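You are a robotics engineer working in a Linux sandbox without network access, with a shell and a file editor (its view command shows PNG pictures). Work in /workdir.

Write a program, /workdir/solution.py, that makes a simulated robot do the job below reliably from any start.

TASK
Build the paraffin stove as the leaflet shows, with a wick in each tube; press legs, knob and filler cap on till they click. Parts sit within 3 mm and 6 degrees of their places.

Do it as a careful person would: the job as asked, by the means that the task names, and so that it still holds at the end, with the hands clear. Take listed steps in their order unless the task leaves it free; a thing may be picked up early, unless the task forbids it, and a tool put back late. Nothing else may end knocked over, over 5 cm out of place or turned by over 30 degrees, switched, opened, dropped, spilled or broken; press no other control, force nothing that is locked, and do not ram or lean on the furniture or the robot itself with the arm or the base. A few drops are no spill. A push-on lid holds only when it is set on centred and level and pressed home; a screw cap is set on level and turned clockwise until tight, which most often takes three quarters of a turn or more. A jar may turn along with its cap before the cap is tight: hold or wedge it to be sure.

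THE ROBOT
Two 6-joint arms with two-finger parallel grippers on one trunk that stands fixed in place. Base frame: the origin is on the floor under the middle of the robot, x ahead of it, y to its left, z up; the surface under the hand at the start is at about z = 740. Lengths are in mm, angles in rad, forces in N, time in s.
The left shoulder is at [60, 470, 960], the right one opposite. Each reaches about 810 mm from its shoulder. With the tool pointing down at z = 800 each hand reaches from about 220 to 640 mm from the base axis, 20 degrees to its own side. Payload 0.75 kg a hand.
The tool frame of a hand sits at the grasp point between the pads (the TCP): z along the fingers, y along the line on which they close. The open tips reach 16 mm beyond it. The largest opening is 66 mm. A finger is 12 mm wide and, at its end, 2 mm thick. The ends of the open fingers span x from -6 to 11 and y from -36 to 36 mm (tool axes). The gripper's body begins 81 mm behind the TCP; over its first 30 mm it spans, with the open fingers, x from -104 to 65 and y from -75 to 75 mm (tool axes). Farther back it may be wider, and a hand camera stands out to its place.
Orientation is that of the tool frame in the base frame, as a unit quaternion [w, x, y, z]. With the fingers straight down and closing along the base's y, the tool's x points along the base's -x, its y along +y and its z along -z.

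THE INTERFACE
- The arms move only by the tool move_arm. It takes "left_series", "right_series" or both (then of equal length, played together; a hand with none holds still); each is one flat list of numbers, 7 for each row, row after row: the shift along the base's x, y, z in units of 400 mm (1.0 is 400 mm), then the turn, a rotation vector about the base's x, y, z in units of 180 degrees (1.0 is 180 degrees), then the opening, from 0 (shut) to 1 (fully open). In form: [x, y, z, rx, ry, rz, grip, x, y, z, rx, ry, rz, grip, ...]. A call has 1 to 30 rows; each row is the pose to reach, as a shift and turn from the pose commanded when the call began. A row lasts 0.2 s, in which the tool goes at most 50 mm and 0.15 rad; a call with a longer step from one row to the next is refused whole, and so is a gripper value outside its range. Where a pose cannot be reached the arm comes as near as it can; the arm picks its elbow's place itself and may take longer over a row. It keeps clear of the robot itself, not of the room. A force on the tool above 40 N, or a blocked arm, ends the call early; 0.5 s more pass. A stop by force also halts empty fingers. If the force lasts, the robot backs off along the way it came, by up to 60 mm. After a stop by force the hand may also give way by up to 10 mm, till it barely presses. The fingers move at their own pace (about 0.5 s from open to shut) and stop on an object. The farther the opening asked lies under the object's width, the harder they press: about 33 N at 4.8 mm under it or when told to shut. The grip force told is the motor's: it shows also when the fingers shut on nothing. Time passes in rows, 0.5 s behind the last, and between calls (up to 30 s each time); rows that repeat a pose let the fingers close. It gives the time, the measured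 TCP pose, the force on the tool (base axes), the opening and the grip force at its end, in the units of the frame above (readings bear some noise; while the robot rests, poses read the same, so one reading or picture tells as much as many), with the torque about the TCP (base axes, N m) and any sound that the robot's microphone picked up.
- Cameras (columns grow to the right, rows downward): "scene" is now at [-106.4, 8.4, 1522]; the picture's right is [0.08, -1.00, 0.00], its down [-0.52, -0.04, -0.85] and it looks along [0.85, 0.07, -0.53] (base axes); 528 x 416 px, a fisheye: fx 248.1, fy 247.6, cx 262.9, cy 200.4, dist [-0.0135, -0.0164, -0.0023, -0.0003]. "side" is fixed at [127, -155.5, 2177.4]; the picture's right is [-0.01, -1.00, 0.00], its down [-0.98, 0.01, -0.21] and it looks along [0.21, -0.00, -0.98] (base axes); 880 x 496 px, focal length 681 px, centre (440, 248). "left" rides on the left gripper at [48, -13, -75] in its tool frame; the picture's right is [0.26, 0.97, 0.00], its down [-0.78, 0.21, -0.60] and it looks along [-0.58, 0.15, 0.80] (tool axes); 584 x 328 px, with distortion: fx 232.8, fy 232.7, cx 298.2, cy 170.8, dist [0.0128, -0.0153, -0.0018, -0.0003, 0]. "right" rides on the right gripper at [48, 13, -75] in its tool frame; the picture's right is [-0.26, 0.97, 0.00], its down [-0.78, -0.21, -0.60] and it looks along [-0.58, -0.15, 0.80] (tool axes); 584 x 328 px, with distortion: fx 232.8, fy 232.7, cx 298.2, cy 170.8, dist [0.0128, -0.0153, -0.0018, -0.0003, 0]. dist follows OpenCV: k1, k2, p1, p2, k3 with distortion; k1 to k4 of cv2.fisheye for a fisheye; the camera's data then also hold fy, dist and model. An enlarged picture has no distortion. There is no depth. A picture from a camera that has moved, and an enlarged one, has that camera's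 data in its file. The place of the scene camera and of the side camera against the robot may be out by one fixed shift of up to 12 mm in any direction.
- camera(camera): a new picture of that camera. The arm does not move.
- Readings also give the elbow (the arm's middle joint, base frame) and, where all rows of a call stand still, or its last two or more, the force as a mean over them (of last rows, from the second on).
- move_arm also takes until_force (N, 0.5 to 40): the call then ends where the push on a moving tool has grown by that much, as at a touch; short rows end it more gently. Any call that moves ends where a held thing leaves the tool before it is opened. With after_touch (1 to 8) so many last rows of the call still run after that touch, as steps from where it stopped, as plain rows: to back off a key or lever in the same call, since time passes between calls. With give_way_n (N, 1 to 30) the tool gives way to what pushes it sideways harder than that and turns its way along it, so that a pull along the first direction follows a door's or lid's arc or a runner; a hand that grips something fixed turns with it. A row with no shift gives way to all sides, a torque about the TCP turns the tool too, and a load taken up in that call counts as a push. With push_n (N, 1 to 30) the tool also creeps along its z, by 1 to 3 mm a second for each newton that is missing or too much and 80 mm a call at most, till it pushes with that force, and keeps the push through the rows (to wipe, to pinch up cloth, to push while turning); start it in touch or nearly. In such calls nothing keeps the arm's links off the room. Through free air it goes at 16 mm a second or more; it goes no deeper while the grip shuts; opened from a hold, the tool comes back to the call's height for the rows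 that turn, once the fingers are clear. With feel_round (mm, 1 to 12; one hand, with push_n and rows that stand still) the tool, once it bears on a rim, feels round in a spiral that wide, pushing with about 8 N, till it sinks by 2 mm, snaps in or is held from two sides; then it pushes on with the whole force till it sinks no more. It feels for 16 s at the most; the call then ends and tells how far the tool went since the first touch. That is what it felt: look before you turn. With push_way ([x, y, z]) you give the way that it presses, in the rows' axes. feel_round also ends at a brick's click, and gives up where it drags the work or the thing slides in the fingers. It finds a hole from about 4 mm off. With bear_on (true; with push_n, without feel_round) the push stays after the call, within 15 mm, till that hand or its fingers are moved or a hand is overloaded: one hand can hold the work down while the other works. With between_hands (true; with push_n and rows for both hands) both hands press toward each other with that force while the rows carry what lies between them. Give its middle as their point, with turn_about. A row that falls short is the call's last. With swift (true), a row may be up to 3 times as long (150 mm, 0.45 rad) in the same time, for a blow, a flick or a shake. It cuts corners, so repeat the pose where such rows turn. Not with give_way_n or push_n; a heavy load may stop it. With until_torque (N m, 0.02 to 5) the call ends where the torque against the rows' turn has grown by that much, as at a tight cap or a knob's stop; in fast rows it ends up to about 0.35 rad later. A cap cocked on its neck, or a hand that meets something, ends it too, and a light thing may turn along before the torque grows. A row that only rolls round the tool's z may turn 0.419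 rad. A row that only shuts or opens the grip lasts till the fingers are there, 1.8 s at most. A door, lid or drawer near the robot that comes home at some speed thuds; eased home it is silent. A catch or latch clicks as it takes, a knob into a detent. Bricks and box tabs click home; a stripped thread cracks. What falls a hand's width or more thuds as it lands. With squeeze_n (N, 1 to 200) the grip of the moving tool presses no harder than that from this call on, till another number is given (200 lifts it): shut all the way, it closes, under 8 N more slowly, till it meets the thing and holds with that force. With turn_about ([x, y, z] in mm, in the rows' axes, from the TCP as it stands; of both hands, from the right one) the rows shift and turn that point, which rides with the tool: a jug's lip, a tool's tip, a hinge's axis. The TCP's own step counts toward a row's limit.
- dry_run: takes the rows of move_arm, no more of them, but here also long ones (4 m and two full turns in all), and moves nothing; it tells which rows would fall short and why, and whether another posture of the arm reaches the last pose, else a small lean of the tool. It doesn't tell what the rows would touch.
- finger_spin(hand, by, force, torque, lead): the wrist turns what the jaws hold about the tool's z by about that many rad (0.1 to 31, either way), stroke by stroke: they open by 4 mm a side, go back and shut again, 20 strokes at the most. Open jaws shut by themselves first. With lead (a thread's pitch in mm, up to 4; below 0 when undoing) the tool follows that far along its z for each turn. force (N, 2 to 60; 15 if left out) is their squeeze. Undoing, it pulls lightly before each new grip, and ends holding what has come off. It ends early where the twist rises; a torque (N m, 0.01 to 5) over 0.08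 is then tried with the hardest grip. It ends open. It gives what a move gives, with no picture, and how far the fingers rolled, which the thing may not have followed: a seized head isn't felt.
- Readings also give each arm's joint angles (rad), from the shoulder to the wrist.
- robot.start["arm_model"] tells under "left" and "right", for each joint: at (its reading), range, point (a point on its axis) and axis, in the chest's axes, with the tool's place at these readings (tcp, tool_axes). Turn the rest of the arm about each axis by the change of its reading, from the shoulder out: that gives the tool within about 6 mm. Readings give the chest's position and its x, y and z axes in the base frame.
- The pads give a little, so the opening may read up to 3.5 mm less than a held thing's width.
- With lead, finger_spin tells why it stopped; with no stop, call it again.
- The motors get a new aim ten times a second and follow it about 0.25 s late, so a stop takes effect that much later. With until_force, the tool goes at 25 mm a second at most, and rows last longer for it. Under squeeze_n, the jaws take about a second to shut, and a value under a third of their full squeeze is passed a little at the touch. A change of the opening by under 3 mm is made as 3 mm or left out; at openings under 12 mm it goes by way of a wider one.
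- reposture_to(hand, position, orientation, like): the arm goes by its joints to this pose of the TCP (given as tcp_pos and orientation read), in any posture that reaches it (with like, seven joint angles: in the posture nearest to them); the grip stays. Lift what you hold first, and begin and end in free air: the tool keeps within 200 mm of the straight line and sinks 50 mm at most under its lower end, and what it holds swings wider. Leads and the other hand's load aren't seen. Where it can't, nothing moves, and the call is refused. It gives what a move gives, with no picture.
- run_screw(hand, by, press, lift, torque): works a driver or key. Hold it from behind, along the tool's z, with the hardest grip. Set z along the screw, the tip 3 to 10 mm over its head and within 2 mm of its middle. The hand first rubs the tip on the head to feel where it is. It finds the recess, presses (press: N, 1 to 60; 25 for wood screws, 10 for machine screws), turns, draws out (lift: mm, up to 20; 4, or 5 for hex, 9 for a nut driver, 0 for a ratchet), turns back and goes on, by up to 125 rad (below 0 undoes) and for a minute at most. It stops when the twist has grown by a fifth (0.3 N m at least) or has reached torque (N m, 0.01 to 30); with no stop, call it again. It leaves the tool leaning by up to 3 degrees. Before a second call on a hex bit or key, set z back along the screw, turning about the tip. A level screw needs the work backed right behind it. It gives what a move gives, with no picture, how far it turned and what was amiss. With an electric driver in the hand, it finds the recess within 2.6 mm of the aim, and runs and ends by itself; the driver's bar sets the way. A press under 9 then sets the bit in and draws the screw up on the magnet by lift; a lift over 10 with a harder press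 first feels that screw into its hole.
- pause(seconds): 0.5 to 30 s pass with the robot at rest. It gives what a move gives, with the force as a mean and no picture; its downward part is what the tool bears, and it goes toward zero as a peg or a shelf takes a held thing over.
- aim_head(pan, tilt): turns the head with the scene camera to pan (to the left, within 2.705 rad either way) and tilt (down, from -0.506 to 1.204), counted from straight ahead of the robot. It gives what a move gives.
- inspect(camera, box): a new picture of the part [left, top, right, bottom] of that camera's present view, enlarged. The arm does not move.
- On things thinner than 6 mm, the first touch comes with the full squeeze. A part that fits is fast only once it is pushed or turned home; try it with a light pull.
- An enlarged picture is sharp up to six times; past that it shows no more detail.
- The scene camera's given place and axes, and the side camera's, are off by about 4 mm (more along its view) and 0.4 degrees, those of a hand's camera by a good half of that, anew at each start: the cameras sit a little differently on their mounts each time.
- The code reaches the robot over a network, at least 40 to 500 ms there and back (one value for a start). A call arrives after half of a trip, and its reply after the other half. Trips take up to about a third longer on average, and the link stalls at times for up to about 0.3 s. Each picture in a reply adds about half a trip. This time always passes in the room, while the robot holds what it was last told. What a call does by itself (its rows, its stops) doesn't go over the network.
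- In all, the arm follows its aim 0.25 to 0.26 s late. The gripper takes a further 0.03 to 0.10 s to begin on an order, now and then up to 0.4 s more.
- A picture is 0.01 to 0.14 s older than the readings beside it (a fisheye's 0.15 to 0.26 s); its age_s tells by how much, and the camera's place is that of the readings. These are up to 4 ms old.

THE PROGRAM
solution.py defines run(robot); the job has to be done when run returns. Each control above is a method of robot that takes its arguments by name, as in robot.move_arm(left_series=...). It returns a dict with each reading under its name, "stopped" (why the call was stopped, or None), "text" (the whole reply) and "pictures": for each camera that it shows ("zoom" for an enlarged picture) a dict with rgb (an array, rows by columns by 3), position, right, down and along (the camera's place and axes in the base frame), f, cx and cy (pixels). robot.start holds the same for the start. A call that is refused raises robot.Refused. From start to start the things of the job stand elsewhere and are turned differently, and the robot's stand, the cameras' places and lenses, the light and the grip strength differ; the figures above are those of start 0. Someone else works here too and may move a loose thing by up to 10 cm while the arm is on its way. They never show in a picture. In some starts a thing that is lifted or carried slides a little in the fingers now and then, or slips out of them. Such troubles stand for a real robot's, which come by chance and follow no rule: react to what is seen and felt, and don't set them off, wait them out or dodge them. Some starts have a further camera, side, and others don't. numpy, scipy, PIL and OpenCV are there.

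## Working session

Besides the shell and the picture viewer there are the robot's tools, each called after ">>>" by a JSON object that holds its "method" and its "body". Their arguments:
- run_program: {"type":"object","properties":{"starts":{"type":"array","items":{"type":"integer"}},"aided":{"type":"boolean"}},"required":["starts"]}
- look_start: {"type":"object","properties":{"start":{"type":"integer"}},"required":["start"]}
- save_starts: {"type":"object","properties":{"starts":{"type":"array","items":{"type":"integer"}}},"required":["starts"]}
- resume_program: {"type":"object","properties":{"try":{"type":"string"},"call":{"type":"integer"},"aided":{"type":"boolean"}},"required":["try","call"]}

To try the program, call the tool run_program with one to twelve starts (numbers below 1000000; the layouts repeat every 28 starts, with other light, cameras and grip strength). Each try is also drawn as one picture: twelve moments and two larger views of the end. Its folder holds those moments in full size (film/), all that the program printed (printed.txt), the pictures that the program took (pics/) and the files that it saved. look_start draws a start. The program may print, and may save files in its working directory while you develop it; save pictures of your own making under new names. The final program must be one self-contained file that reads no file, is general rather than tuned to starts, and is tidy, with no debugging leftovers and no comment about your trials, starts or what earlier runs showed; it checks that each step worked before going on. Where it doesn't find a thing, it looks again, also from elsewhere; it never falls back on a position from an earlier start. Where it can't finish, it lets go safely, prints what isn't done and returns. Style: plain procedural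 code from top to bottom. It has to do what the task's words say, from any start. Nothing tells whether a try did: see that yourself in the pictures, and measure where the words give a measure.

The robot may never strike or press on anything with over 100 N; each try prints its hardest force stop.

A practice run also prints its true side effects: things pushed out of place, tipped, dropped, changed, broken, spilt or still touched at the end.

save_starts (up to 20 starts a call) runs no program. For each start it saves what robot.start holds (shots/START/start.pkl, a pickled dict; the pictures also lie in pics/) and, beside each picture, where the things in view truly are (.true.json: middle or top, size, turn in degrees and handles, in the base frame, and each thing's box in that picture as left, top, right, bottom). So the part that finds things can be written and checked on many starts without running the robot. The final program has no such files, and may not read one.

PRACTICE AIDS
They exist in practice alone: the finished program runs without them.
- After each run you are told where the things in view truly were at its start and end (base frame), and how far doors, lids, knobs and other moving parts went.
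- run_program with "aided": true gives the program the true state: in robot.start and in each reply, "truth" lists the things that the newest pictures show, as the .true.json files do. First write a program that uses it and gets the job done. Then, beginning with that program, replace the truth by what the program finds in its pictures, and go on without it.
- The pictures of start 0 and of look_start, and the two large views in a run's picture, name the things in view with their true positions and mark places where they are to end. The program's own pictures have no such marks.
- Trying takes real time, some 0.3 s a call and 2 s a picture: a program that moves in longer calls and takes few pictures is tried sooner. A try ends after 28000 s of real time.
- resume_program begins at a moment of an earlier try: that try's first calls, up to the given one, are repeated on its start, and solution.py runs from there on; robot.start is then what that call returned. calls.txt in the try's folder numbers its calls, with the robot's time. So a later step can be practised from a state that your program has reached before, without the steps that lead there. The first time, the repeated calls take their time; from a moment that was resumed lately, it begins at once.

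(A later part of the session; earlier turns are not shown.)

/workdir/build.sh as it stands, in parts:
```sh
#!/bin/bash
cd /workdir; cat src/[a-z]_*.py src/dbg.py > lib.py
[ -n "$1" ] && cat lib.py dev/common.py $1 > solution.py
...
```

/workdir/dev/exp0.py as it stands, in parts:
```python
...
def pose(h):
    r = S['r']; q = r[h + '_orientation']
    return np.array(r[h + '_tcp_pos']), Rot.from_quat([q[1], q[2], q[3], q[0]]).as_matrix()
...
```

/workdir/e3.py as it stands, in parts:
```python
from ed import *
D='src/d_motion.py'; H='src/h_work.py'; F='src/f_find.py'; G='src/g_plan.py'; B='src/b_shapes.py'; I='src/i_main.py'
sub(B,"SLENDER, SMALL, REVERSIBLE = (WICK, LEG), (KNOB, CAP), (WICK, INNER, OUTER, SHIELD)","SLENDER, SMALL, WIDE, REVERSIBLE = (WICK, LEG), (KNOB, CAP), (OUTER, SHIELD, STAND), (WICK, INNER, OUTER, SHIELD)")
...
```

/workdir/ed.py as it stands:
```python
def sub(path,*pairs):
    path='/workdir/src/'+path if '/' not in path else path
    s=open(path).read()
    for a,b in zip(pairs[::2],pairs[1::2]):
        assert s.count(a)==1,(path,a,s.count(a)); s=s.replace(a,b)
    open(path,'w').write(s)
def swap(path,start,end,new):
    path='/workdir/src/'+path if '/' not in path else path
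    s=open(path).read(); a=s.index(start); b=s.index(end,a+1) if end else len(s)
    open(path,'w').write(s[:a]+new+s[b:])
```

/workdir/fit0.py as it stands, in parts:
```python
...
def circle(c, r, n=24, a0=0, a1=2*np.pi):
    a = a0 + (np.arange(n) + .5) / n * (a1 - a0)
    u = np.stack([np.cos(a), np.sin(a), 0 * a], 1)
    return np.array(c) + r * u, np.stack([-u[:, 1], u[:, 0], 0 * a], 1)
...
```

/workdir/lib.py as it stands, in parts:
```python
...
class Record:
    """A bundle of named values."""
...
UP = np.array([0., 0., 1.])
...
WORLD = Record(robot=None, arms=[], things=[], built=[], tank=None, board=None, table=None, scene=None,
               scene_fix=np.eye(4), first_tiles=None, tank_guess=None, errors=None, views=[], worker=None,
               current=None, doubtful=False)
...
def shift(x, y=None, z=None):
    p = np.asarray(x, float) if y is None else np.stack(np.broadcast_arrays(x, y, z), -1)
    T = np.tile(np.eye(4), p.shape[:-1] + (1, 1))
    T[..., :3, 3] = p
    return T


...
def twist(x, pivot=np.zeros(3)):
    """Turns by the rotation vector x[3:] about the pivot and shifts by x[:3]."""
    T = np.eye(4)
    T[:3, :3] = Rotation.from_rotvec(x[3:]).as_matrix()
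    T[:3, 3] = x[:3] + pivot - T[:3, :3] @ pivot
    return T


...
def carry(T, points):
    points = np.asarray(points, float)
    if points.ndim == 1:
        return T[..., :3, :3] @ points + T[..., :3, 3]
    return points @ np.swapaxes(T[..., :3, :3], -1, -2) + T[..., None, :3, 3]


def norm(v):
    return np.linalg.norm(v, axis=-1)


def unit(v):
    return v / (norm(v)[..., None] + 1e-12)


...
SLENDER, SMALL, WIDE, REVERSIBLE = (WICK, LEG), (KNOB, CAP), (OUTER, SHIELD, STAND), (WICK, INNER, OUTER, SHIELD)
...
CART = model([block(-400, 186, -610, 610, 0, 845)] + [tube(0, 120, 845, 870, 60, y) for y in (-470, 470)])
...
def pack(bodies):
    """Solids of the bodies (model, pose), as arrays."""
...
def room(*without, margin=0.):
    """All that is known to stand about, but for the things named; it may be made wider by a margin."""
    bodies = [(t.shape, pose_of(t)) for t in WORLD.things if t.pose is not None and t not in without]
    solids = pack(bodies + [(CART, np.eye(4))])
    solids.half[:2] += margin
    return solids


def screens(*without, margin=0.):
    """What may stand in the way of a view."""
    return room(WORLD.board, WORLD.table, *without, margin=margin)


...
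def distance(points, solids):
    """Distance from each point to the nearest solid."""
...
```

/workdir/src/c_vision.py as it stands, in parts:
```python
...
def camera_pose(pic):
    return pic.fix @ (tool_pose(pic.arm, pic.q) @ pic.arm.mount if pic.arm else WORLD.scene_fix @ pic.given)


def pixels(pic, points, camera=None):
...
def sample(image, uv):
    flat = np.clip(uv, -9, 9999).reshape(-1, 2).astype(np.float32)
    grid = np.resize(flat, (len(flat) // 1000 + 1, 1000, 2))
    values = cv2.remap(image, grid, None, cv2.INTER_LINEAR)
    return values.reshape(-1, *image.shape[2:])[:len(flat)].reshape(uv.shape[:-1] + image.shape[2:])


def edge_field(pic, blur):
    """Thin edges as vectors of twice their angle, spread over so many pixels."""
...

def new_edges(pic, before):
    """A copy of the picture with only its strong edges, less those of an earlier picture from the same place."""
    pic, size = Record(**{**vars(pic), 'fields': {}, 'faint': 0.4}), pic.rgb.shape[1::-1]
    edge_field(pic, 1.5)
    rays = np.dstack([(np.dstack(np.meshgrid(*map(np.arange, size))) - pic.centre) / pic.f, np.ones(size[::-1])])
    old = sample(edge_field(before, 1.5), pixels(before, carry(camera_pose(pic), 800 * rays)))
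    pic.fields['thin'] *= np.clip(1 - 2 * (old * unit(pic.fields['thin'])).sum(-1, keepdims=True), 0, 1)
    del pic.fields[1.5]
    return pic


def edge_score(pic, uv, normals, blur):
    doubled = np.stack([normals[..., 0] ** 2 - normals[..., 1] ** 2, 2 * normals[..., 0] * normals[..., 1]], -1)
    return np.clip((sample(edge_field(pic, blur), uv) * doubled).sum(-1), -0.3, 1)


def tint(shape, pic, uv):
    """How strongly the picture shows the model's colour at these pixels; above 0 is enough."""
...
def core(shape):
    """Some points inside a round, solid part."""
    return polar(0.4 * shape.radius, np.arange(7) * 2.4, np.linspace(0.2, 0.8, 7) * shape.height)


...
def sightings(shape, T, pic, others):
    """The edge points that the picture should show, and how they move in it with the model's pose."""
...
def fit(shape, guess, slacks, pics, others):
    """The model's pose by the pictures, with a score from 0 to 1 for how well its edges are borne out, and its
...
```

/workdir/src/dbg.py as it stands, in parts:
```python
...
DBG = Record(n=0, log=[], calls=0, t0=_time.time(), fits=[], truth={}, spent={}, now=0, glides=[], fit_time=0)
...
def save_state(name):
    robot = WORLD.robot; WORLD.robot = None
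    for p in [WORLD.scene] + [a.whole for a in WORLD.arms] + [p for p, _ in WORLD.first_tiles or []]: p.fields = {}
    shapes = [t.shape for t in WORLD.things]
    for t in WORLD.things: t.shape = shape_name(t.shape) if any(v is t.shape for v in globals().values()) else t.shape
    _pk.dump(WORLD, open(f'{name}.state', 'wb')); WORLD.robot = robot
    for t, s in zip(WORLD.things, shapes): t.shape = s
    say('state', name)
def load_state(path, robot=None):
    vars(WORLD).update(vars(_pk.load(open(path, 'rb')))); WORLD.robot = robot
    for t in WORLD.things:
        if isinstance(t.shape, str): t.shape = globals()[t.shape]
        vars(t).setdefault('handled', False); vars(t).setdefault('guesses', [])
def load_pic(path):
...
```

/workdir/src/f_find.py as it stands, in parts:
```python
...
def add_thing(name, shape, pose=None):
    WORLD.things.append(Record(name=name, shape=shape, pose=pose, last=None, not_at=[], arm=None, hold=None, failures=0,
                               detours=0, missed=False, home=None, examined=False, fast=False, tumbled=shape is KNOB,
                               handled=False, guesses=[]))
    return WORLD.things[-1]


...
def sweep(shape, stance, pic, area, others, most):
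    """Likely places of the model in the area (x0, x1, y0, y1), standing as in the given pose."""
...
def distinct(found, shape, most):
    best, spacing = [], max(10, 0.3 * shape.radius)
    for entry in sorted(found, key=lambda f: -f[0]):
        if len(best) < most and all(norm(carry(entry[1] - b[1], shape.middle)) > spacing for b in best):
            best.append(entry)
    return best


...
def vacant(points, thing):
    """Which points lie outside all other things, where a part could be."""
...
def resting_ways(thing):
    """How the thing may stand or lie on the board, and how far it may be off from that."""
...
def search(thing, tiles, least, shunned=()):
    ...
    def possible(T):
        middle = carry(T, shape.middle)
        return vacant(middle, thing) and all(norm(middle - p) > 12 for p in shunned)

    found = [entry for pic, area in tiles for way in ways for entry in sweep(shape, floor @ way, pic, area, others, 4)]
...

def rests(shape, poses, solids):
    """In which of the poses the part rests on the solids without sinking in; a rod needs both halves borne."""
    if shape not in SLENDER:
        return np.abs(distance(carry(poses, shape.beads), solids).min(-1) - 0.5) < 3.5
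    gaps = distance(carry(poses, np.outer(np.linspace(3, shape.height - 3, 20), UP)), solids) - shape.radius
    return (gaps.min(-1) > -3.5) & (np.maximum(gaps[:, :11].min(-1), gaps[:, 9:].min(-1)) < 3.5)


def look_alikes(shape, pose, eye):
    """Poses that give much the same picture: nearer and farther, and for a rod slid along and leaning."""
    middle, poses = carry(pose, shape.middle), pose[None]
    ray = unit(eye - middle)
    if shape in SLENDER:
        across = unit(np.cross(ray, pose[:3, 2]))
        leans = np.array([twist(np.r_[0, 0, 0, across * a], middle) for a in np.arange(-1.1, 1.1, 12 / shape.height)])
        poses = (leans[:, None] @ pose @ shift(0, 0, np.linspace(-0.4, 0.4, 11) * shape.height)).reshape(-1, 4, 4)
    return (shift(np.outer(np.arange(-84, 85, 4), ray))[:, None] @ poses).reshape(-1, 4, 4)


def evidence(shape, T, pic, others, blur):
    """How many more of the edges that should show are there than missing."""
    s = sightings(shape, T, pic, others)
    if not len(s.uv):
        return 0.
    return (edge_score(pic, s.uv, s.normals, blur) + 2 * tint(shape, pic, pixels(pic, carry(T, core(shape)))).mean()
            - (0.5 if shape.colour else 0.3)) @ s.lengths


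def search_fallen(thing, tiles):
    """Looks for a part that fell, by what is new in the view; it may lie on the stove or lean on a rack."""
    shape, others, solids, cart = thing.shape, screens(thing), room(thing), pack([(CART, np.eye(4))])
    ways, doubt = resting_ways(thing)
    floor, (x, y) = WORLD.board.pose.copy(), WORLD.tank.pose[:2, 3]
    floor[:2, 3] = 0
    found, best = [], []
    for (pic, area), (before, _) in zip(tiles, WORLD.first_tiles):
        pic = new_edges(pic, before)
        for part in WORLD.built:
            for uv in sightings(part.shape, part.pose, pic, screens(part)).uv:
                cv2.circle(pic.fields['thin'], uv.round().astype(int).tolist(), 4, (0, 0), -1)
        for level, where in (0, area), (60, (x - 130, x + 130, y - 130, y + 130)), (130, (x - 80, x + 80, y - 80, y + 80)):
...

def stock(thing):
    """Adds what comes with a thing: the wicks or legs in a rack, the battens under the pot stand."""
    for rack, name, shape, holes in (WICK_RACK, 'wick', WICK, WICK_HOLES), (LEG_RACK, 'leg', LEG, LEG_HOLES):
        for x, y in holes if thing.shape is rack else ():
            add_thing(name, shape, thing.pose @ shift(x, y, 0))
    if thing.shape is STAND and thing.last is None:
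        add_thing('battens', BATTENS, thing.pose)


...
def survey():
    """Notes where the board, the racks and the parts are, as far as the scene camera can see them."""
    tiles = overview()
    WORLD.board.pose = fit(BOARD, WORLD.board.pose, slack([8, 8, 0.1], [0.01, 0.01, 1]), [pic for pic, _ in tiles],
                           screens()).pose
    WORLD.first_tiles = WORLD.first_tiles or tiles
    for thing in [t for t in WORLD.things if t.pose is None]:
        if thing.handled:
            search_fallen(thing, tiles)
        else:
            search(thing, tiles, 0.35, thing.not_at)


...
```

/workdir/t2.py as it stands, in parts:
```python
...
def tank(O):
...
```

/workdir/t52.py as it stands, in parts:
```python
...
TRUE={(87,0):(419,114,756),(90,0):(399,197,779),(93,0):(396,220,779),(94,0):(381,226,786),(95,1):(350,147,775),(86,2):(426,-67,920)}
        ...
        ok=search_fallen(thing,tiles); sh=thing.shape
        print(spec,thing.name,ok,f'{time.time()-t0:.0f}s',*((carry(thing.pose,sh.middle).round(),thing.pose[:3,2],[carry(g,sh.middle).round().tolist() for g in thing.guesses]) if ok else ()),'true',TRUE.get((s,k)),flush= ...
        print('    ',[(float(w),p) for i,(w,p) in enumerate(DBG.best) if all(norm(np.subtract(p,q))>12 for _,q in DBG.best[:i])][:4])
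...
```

View /workdir/pics/a.png

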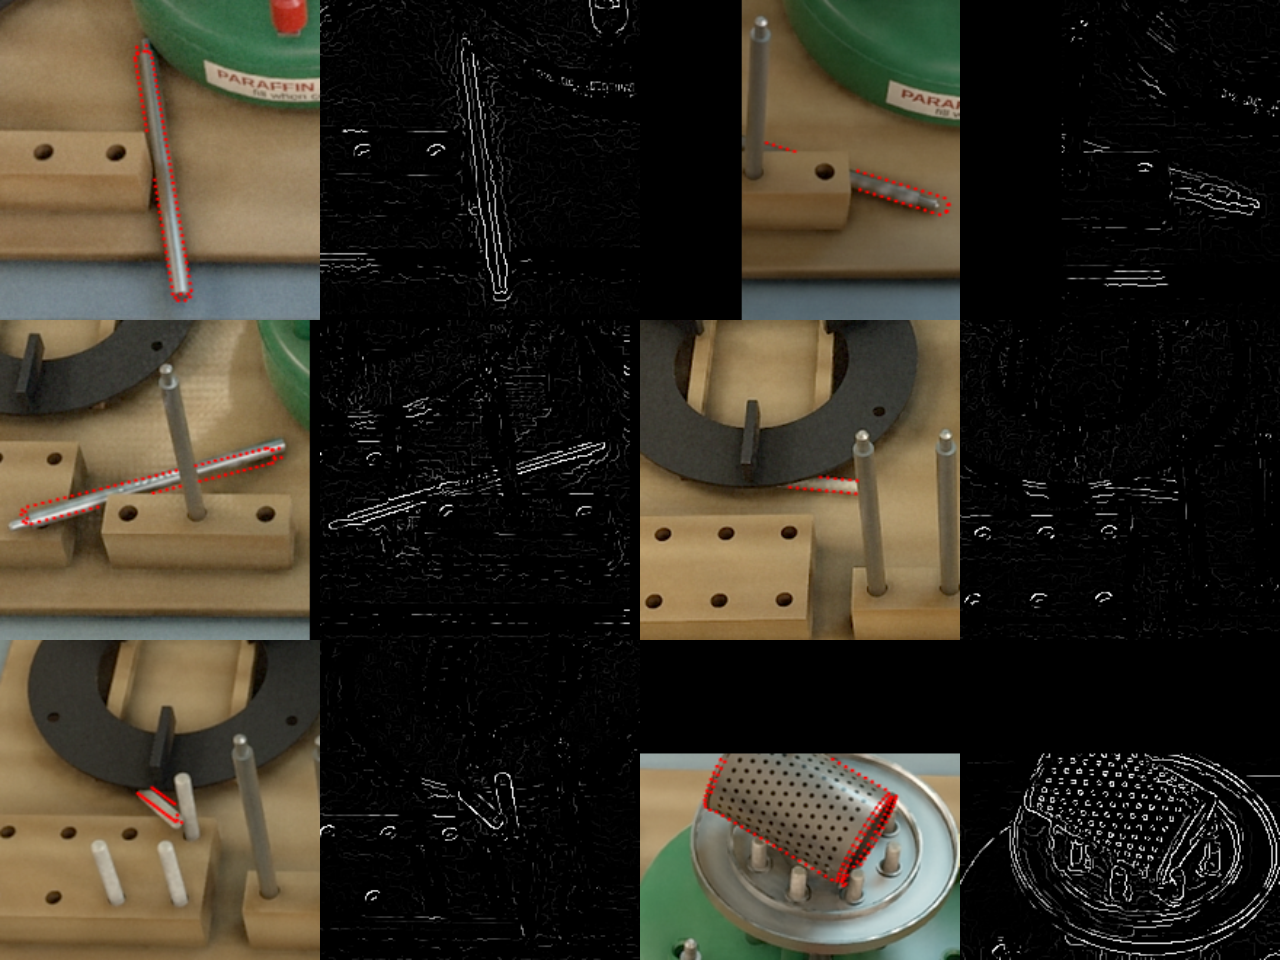

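```bash
cd /workdir && python3 - <<'E'
from ed import *
swap('src/c_vision.py', 'def new_edges', 'def edge_score', '''def new_edges(pic, before):
    """A copy of the picture with only its strong edges, less those of an earlier picture from the same place."""
    pic, before = (Record(**{**vars(p), 'fields': {}, 'faint': 0.25}) for p in (pic, before))
    edge_field(pic, 1.5)
    size = pic.rgb.shape[1::-1]
    rays = np.dstack([(np.dstack(np.meshgrid(*map(np.arange, size))) - pic.centre) / pic.f, np.ones(size[::-1])])
    old = sample(edge_field(before, 1.5), pixels(before, carry(camera_pose(pic), 800 * rays)))
    pic.fields['thin'] *= np.clip(1.2 - 2.4 * (old * unit(pic.fields['thin'])).sum(-1, keepdims=True), 0, 1)
    del pic.fields[1.5]
    return pic


''')
swap('src/f_find.py', 'def rests', 'def stock', '''def rests(shape, poses, solids):
    """In which of the poses the part rests on the solids without sinking in; a rod needs both halves borne."""
    above = carry(poses, shape.middle)[:, 2] > WORLD.board.pose[2, 3] - 14
    if shape not in SLENDER:
        return above & (np.abs(distance(carry(poses, shape.beads), solids).min(-1)) < 4)
    gaps = distance(carry(poses, np.outer(np.linspace(3, shape.height - 3, 20), UP)), solids) - shape.radius
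    return above & (gaps.min(-1) > -4) & (np.maximum(gaps[:, :11].min(-1), gaps[:, 9:].min(-1)) < 4)


def look_alikes(shape, pose, eye):
    """Poses that give much the same picture: nearer and farther, and for a rod slid along and leaning."""
    middle, poses = carry(pose, shape.middle), pose[None]
    ray = unit(eye - middle)
    if shape in SLENDER:
        across = unit(np.cross(ray, pose[:3, 2]))
        leans = np.array([twist(np.r_[0, 0, 0, across * a], middle) for a in np.arange(-1.3, 1.3, 12 / shape.height)])
        poses = (leans[:, None] @ pose @ shift(0, 0, np.linspace(-0.4, 0.4, 11) * shape.height)).reshape(-1, 4, 4)
    return (shift(np.outer(np.arange(-84, 85, 4), ray))[:, None] @ poses).reshape(-1, 4, 4)


def evidence(shape, T, pic, others):
    """How far the new edges in a picture speak for the part in this pose; below 0 they speak against it."""
    s = sightings(shape, T, pic, others)
    if not len(s.uv):
        return 0.
    colour = np.sort(tint(shape, pic, pixels(pic, carry(T, core(shape)))))[3:].mean() - 0.12 * bool(shape.colour)
    return (edge_score(pic, s.uv, s.normals, 3) - 0.22 + 2 * colour) @ s.lengths


def search_fallen(thing, tiles):
    """Looks for a part that fell by what is new in the view; it may lie on the stove or lean on a rack. One view
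    leaves its depth open, so all poses that suit it are kept as guesses."""
    shape, others, solids, cart = thing.shape, screens(thing), room(thing), pack([(CART, np.eye(4))])
    ways, doubt = resting_ways(thing)
    floor, (x, y) = WORLD.board.pose.copy(), WORLD.tank.pose[:2, 3]
    floor[:2, 3] = 0
    found, rated, thing.news = [], [], []
    for (pic, area), (before, _) in zip(tiles, WORLD.first_tiles):
        pic = new_edges(pic, before)
        known = [(uv, 4) for part in WORLD.built for uv in sightings(part.shape, part.pose, pic, screens(part)).uv]
        for uv, radius in known + [(pixels(pic, p), 25 + shape.height / 3) for p in thing.not_at]:
            cv2.circle(pic.fields['thin'], uv.round().astype(int).tolist(), int(radius), (0, 0), -1)
        thing.news.append(pic)
        for level, reach in (0, 0), (60, 130), (130, 80):
            where = (x - reach, x + reach, y - reach, y + reach) if level else area
            found += [f for way in ways for f in sweep(shape, shift(level * UP) @ floor @ way, pic, where, cart, 4)]
    for _, T, pic in distinct(found, shape, 10):
        poses = look_alikes(shape, fit(shape, T, doubt, [pic], cart).pose, camera_pose(pic)[:3, 3])
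        rated += [(evidence(shape, T, pic, others), T) for T in poses[rests(shape, poses, solids)]]
    thing.guesses, ends = [], [[0, 0, 0], shape.height * UP]
    DBG.best = sorted([(round(w, 1), carry(T, shape.middle).round().tolist()) for w, T in rated])[::-1][:300]  #DBG
    for worth, T in sorted(rated, key=lambda r: -r[0]):
        apart_by = [norm(carry(T - guess, ends)).max() for guess in thing.guesses]
        if worth > 1.5 and len(apart_by) < 30 and (not apart_by or min(apart_by) > 8 and apart_by[0] < 60 + shape.height):
            thing.guesses.append(T)
    if thing.guesses:
        thing.pose = thing.guesses[0]
    else:
        thing.not_at = []
    return bool(thing.guesses)


''')
sub('src/f_find.py', "handled=False, guesses=[]))", "handled=False, guesses=[], news=[]))",
"""        return vacant(middle, thing) and all(norm(middle - p) > 12 for p in shunned)
""", """        return (vacant(middle, thing) and all(norm(middle - p) > 12 for p in shunned)
                and sum(evidence(shape, T, pic, others) for pic in thing.news) > -2.5)
""", """    WORLD.first_tiles = WORLD.first_tiles or tiles
""", """    if not any(t.handled and t.pose is None for t in WORLD.things):
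        WORLD.first_tiles = tiles
""")
sub('src/dbg.py', "vars(t).setdefault('guesses', [])", "vars(t).setdefault('guesses', []); vars(t).setdefault('news', [])",
"    shapes = [t.shape for t in WORLD.things]\n", "    shapes = [t.shape for t in WORLD.things]\n    for t in WORLD.things:\n        if t in WORLD.built: t.news = []\n")
sub('/workdir/t52.py', "[carry(g,sh.middle).round().tolist() for g in thing.guesses]", "len(thing.guesses),min(norm(carry(g,sh.middle)-TRUE.get((s,k),0)) for g in thing.guesses).round()",
"TRUE={", "TRUE={(89,1):(343,133,757),(84,1):(351,-64,758),")
E
./build.sh; (O=b1 timeout 570 python3 t52.py 87:0 90:0 94:0 92:0 93:0 > o1.txt 2>&1 &  O=b2 timeout 570 python3 t52.py 84:1 89:1 95:1 86:2 > o2.txt 2>&1; wait); cat o1.txt o2.txt | cut -c1-200
```

```text
87:0 wick False 41s true (419, 114, 756)
     [(0.2, [466.0, -120.0, 831.0]), (0.0, [493.0, -143.0, 820.0]), (0.0, [489.0, -106.0, 814.0])]
90:0 wick True 42s [402. 205. 779.] [ 0.69  0.67 -0.27] 30 4.0 true (399, 197, 779)
     [(10.4, [402.0, 205.0, 779.0]), (10.1, [370.0, 188.0, 814.0])]
94:0 wick True 42s [376. 230. 787.] [-0.97  0.22 -0.07] 30 3.0 true (381, 226, 786)
     [(27.4, [376.0, 230.0, 787.0]), (22.7, [336.0, 211.0, 841.0]), (16.1, [329.0, 225.0, 818.0])]
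92:0 wick False 41s true None
     [(0.3, [512.0, -13.0, 814.0]), (0.1, [414.0, 268.0, 792.0]), (0.1, [408.0, -337.0, 760.0]), (0.1, [361.0, -318.0, 817.0])]
93:0 wick True 44s [371. 202. 819.] [0.01 0.52 0.86] 30 6.0 true (396, 220, 779)
     [(11.9, [371.0, 202.0, 819.0]), (11.3, [406.0, 225.0, 785.0]), (9.7, [420.0, 232.0, 770.0])]
84:1 leg True 69s [350. -62. 761.] [0.3  0.95 0.08] 30 1.0 true (351, -64, 758)
     [(16.9, [350.0, -62.0, 761.0]), (15.1, [327.0, -57.0, 796.0]), (14.7, [344.0, -46.0, 775.0]), (14.4, [317.0, -69.0, 806.0])]
89:1 leg True 66s [321. 127. 793.] [ 0.97  0.23 -0.05] 30 2.0 true (343, 133, 757)
     [(43.4, [339.0, 131.0, 791.0]), (43.4, [321.0, 127.0, 793.0])]
95:1 leg True 63s [ 555. -302.  757.] [-0.04  1.    0.03] 30 457.0 true (350, 147, 775)
     [(40.0, [556.0, -302.0, 756.0]), (35.6, [316.0, 134.0, 817.0]), (35.2, [327.0, 138.0, 801.0]), (34.4, [342.0, 154.0, 775.0])]
86:2 inner sleeve True 21s [325. -92. 842.] [0.97 0.05 0.23] 30 102.0 true (426, -67, 920)
     [(26.9, [325.0, -92.0, 842.0]), (24.3, [299.0, -88.0, 877.0]), (24.0, [309.0, -89.0, 864.0]), (12.4, [354.0, -144.0, 834.0])]
```

```bash
cd /workdir; ls; wc -l src/*.py; diff -r src_032 src | head -300
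```

```text
D.pkl
Vs.pkl
Vs2.pkl
Vs3.pkl
ba.py
ba2.py
ba3.py
ba4.py
ba5.py
build.sh
cam.py
d1.txt
d2.txt
dev
dry.py
dry1.txt
dry2.txt
e1.py
e2.py
e3.py
e4.py
e5.py
ed.py
fit0.py
fv.py
gl.py
kin.py
lib.py
lp.sh
lq.sh
o1.txt
o2.txt
pics
pv.py
runs
shots
solution.py
src
src_030
src_031
src_032
src_bak_025
src_old_ctx5
start0
t1.py
t10.py
t11.py
t12.py
t13.py
t14.py
t15.py
t16.py
t17.py
t18.py
t19.py
t2.py
t20.py
t21.py
t22.py
t23.py
t24.py
t3.py
t30.py
t31.py
t32.py
t33.py
t34.py
t35.py
t36.py
t37.py
t38.py
t39.py
t4.py
t40.py
t41.py
t42.py
t43.py
t44.py
t45.py
t5.py
t50.py
t51.py
t52.py
t53.py
t54.py
t55.py
t6.py
t7.py
t8.py
t9.py
t_fing.py
t_fing2.py
t_fing3.py
t_mont.py
t_read.py
t_read2.py
t_stats.py
t_surv.py
t_view.py
unused.py
   154 src/a_core.py
   189 src/b_shapes.py
   265 src/c_vision.py
   326 src/d_motion.py
    89 src/dbg.py
    80 src/e_calib.py
   337 src/f_find.py
   232 src/g_plan.py
   409 src/h_work.py
   152 src/i_main.py
  2233 total
diff -r src_032/a_core.py src/a_core.py
27c27,28
<                scene_fix=np.eye(4), tank_guess=None, errors=None, views=[], worker=None, current=None, doubtful=False)
---
>                scene_fix=np.eye(4), first_tiles=None, tank_guess=None, errors=None, views=[], worker=None,
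>                current=None, doubtful=False)
diff -r src_032/c_vision.py src/c_vision.py
13c13
<                  doubt=0.4 if arm else 1.5, fix=np.eye(4))
---
>                  doubt=0.4 if arm else 1.5, faint=0.04, fix=np.eye(4))
83c83
<         pic.grain = 3 * np.sqrt(np.percentile(strength, 35)) + 0.04
---
>         pic.grain = 3 * np.sqrt(np.percentile(strength, 35)) + pic.faint
90a91,102
> def new_edges(pic, before):
>     """A copy of the picture with only its strong edges, less those of an earlier picture from the same place."""
>     pic, before = (Record(**{**vars(p), 'fields': {}, 'faint': 0.25}) for p in (pic, before))
>     edge_field(pic, 1.5)
>     size = pic.rgb.shape[1::-1]
>     rays = np.dstack([(np.dstack(np.meshgrid(*map(np.arange, size))) - pic.centre) / pic.f, np.ones(size[::-1])])
>     old = sample(edge_field(before, 1.5), pixels(before, carry(camera_pose(pic), 800 * rays)))
>     pic.fields['thin'] *= np.clip(1.2 - 2.4 * (old * unit(pic.fields['thin'])).sum(-1, keepdims=True), 0, 1)
>     del pic.fields[1.5]
>     return pic
> 
> 
157c169
<     along = unit((slope @ ways[..., None])[..., 0])
---
>     along = (slope @ ways[..., None])[..., 0]
159,160c171,172
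<     return Record(pic=pic, uv=uv, normals=along[:, ::-1] * [1, -1], J=J, scale=scale, slip=pic.doubt * scale,
<                   share=keep.mean())
---
>     return Record(pic=pic, uv=uv, normals=unit(along)[:, ::-1] * [1, -1], J=J, scale=scale, slip=pic.doubt * scale,
>                   share=keep.mean(), lengths=norm(along) / scale)
diff -r src_032/dbg.py src/dbg.py
53c53
<     for p in [WORLD.scene] + [a.whole for a in WORLD.arms]: p.fields = {}
---
>     for p in [WORLD.scene] + [a.whole for a in WORLD.arms] + [p for p, _ in WORLD.first_tiles or []]: p.fields = {}
54a55,56
>     for t in WORLD.things:
>         if t in WORLD.built: t.news = []
62a65
>         vars(t).setdefault('handled', False); vars(t).setdefault('guesses', []); vars(t).setdefault('news', [])
64c67
<     d = _pk.load(open(path, 'rb')); d['arm'] = {a.side: a for a in WORLD.arms}.get(d['arm']); d['fields'] = {}
---
>     d = _pk.load(open(path, 'rb')); d['arm'] = {a.side: a for a in WORLD.arms}.get(d['arm']); d['fields'] = {}; d.setdefault('faint', 0.04)
diff -r src_032/f_find.py src/f_find.py
13c13,14
<                                detours=0, missed=False, home=None, examined=False, fast=False, tumbled=shape is KNOB))
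---
>                                detours=0, missed=False, home=None, examined=False, fast=False, tumbled=shape is KNOB,
>                                handled=False, guesses=[], news=[]))
113c114,115
<         return vacant(middle, thing) and all(norm(middle - p) > 12 for p in shunned)
---
>         return (vacant(middle, thing) and all(norm(middle - p) > 12 for p in shunned)
>                 and sum(evidence(shape, T, pic, others) for pic in thing.news) > -2.5)
125a128,189
> def rests(shape, poses, solids):
>     """In which of the poses the part rests on the solids without sinking in; a rod needs both halves borne."""
>     above = carry(poses, shape.middle)[:, 2] > WORLD.board.pose[2, 3] - 14
>     if shape not in SLENDER:
>         return above & (np.abs(distance(carry(poses, shape.beads), solids).min(-1)) < 4)
>     gaps = distance(carry(poses, np.outer(np.linspace(3, shape.height - 3, 20), UP)), solids) - shape.radius
>     return above & (gaps.min(-1) > -4) & (np.maximum(gaps[:, :11].min(-1), gaps[:, 9:].min(-1)) < 4)
> 
> 
> def look_alikes(shape, pose, eye):
>     """Poses that give much the same picture: nearer and farther, and for a rod slid along and leaning."""
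>     middle, poses = carry(pose, shape.middle), pose[None]
>     ray = unit(eye - middle)
>     if shape in SLENDER:
>         across = unit(np.cross(ray, pose[:3, 2]))
>         leans = np.array([twist(np.r_[0, 0, 0, across * a], middle) for a in np.arange(-1.3, 1.3, 12 / shape.height)])
>         poses = (leans[:, None] @ pose @ shift(0, 0, np.linspace(-0.4, 0.4, 11) * shape.height)).reshape(-1, 4, 4)
>     return (shift(np.outer(np.arange(-84, 85, 4), ray))[:, None] @ poses).reshape(-1, 4, 4)
> 
> 
> def evidence(shape, T, pic, others):
>     """How far the new edges in a picture speak for the part in this pose; below 0 they speak against it."""
>     s = sightings(shape, T, pic, others)
>     if not len(s.uv):
>         return 0.
>     colour = np.sort(tint(shape, pic, pixels(pic, carry(T, core(shape)))))[3:].mean() - 0.12 * bool(shape.colour)
>     return (edge_score(pic, s.uv, s.normals, 3) - 0.22 + 2 * colour) @ s.lengths
> 
> 
> def search_fallen(thing, tiles):
>     """Looks for a part that fell by what is new in the view; it may lie on the stove or lean on a rack. One view
>     leaves its depth open, so all poses that suit it are kept as guesses."""
>     shape, others, solids, cart = thing.shape, screens(thing), room(thing), pack([(CART, np.eye(4))])
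>     ways, doubt = resting_ways(thing)
>     floor, (x, y) = WORLD.board.pose.copy(), WORLD.tank.pose[:2, 3]
>     floor[:2, 3] = 0
>     found, rated, thing.news = [], [], []
>     for (pic, area), (before, _) in zip(tiles, WORLD.first_tiles):
>         pic = new_edges(pic, before)
>         known = [(uv, 4) for part in WORLD.built for uv in sightings(part.shape, part.pose, pic, screens(part)).uv]
>         for uv, radius in known + [(pixels(pic, p), 25 + shape.height / 3) for p in thing.not_at]:
>             cv2.circle(pic.fields['thin'], uv.round().astype(int).tolist(), int(radius), (0, 0), -1)
>         thing.news.append(pic)
>         for level, reach in (0, 0), (60, 130), (130, 80):
>             where = (x - reach, x + reach, y - reach, y + reach) if level else area
>             found += [f for way in ways for f in sweep(shape, shift(level * UP) @ floor @ way, pic, where, cart, 4)]
>     for _, T, pic in distinct(found, shape, 10):
>         poses = look_alikes(shape, fit(shape, T, doubt, [pic], cart).pose, camera_pose(pic)[:3, 3])
>         rated += [(evidence(shape, T, pic, others), T) for T in poses[rests(shape, poses, solids)]]
>     thing.guesses, ends = [], [[0, 0, 0], shape.height * UP]
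>     DBG.best = sorted([(round(w, 1), carry(T, shape.middle).round().tolist()) for w, T in rated])[::-1][:300]  #DBG
>     for worth, T in sorted(rated, key=lambda r: -r[0]):
>         apart_by = [norm(carry(T - guess, ends)).max() for guess in thing.guesses]
>         if worth > 1.5 and len(apart_by) < 30 and (not apart_by or min(apart_by) > 8 and apart_by[0] < 60 + shape.height):
>             thing.guesses.append(T)
>     if thing.guesses:
>         thing.pose = thing.guesses[0]
>     else:
>         thing.not_at = []
>     return bool(thing.guesses)
> 
> 
196a261,262
>     if not any(t.handled and t.pose is None for t in WORLD.things):
>         WORLD.first_tiles = tiles
198c264,267
<         search(thing, tiles, 0.35, thing.not_at)
---
>         if thing.handled:
>             search_fallen(thing, tiles)
>         else:
>             search(thing, tiles, 0.35, thing.not_at)
```

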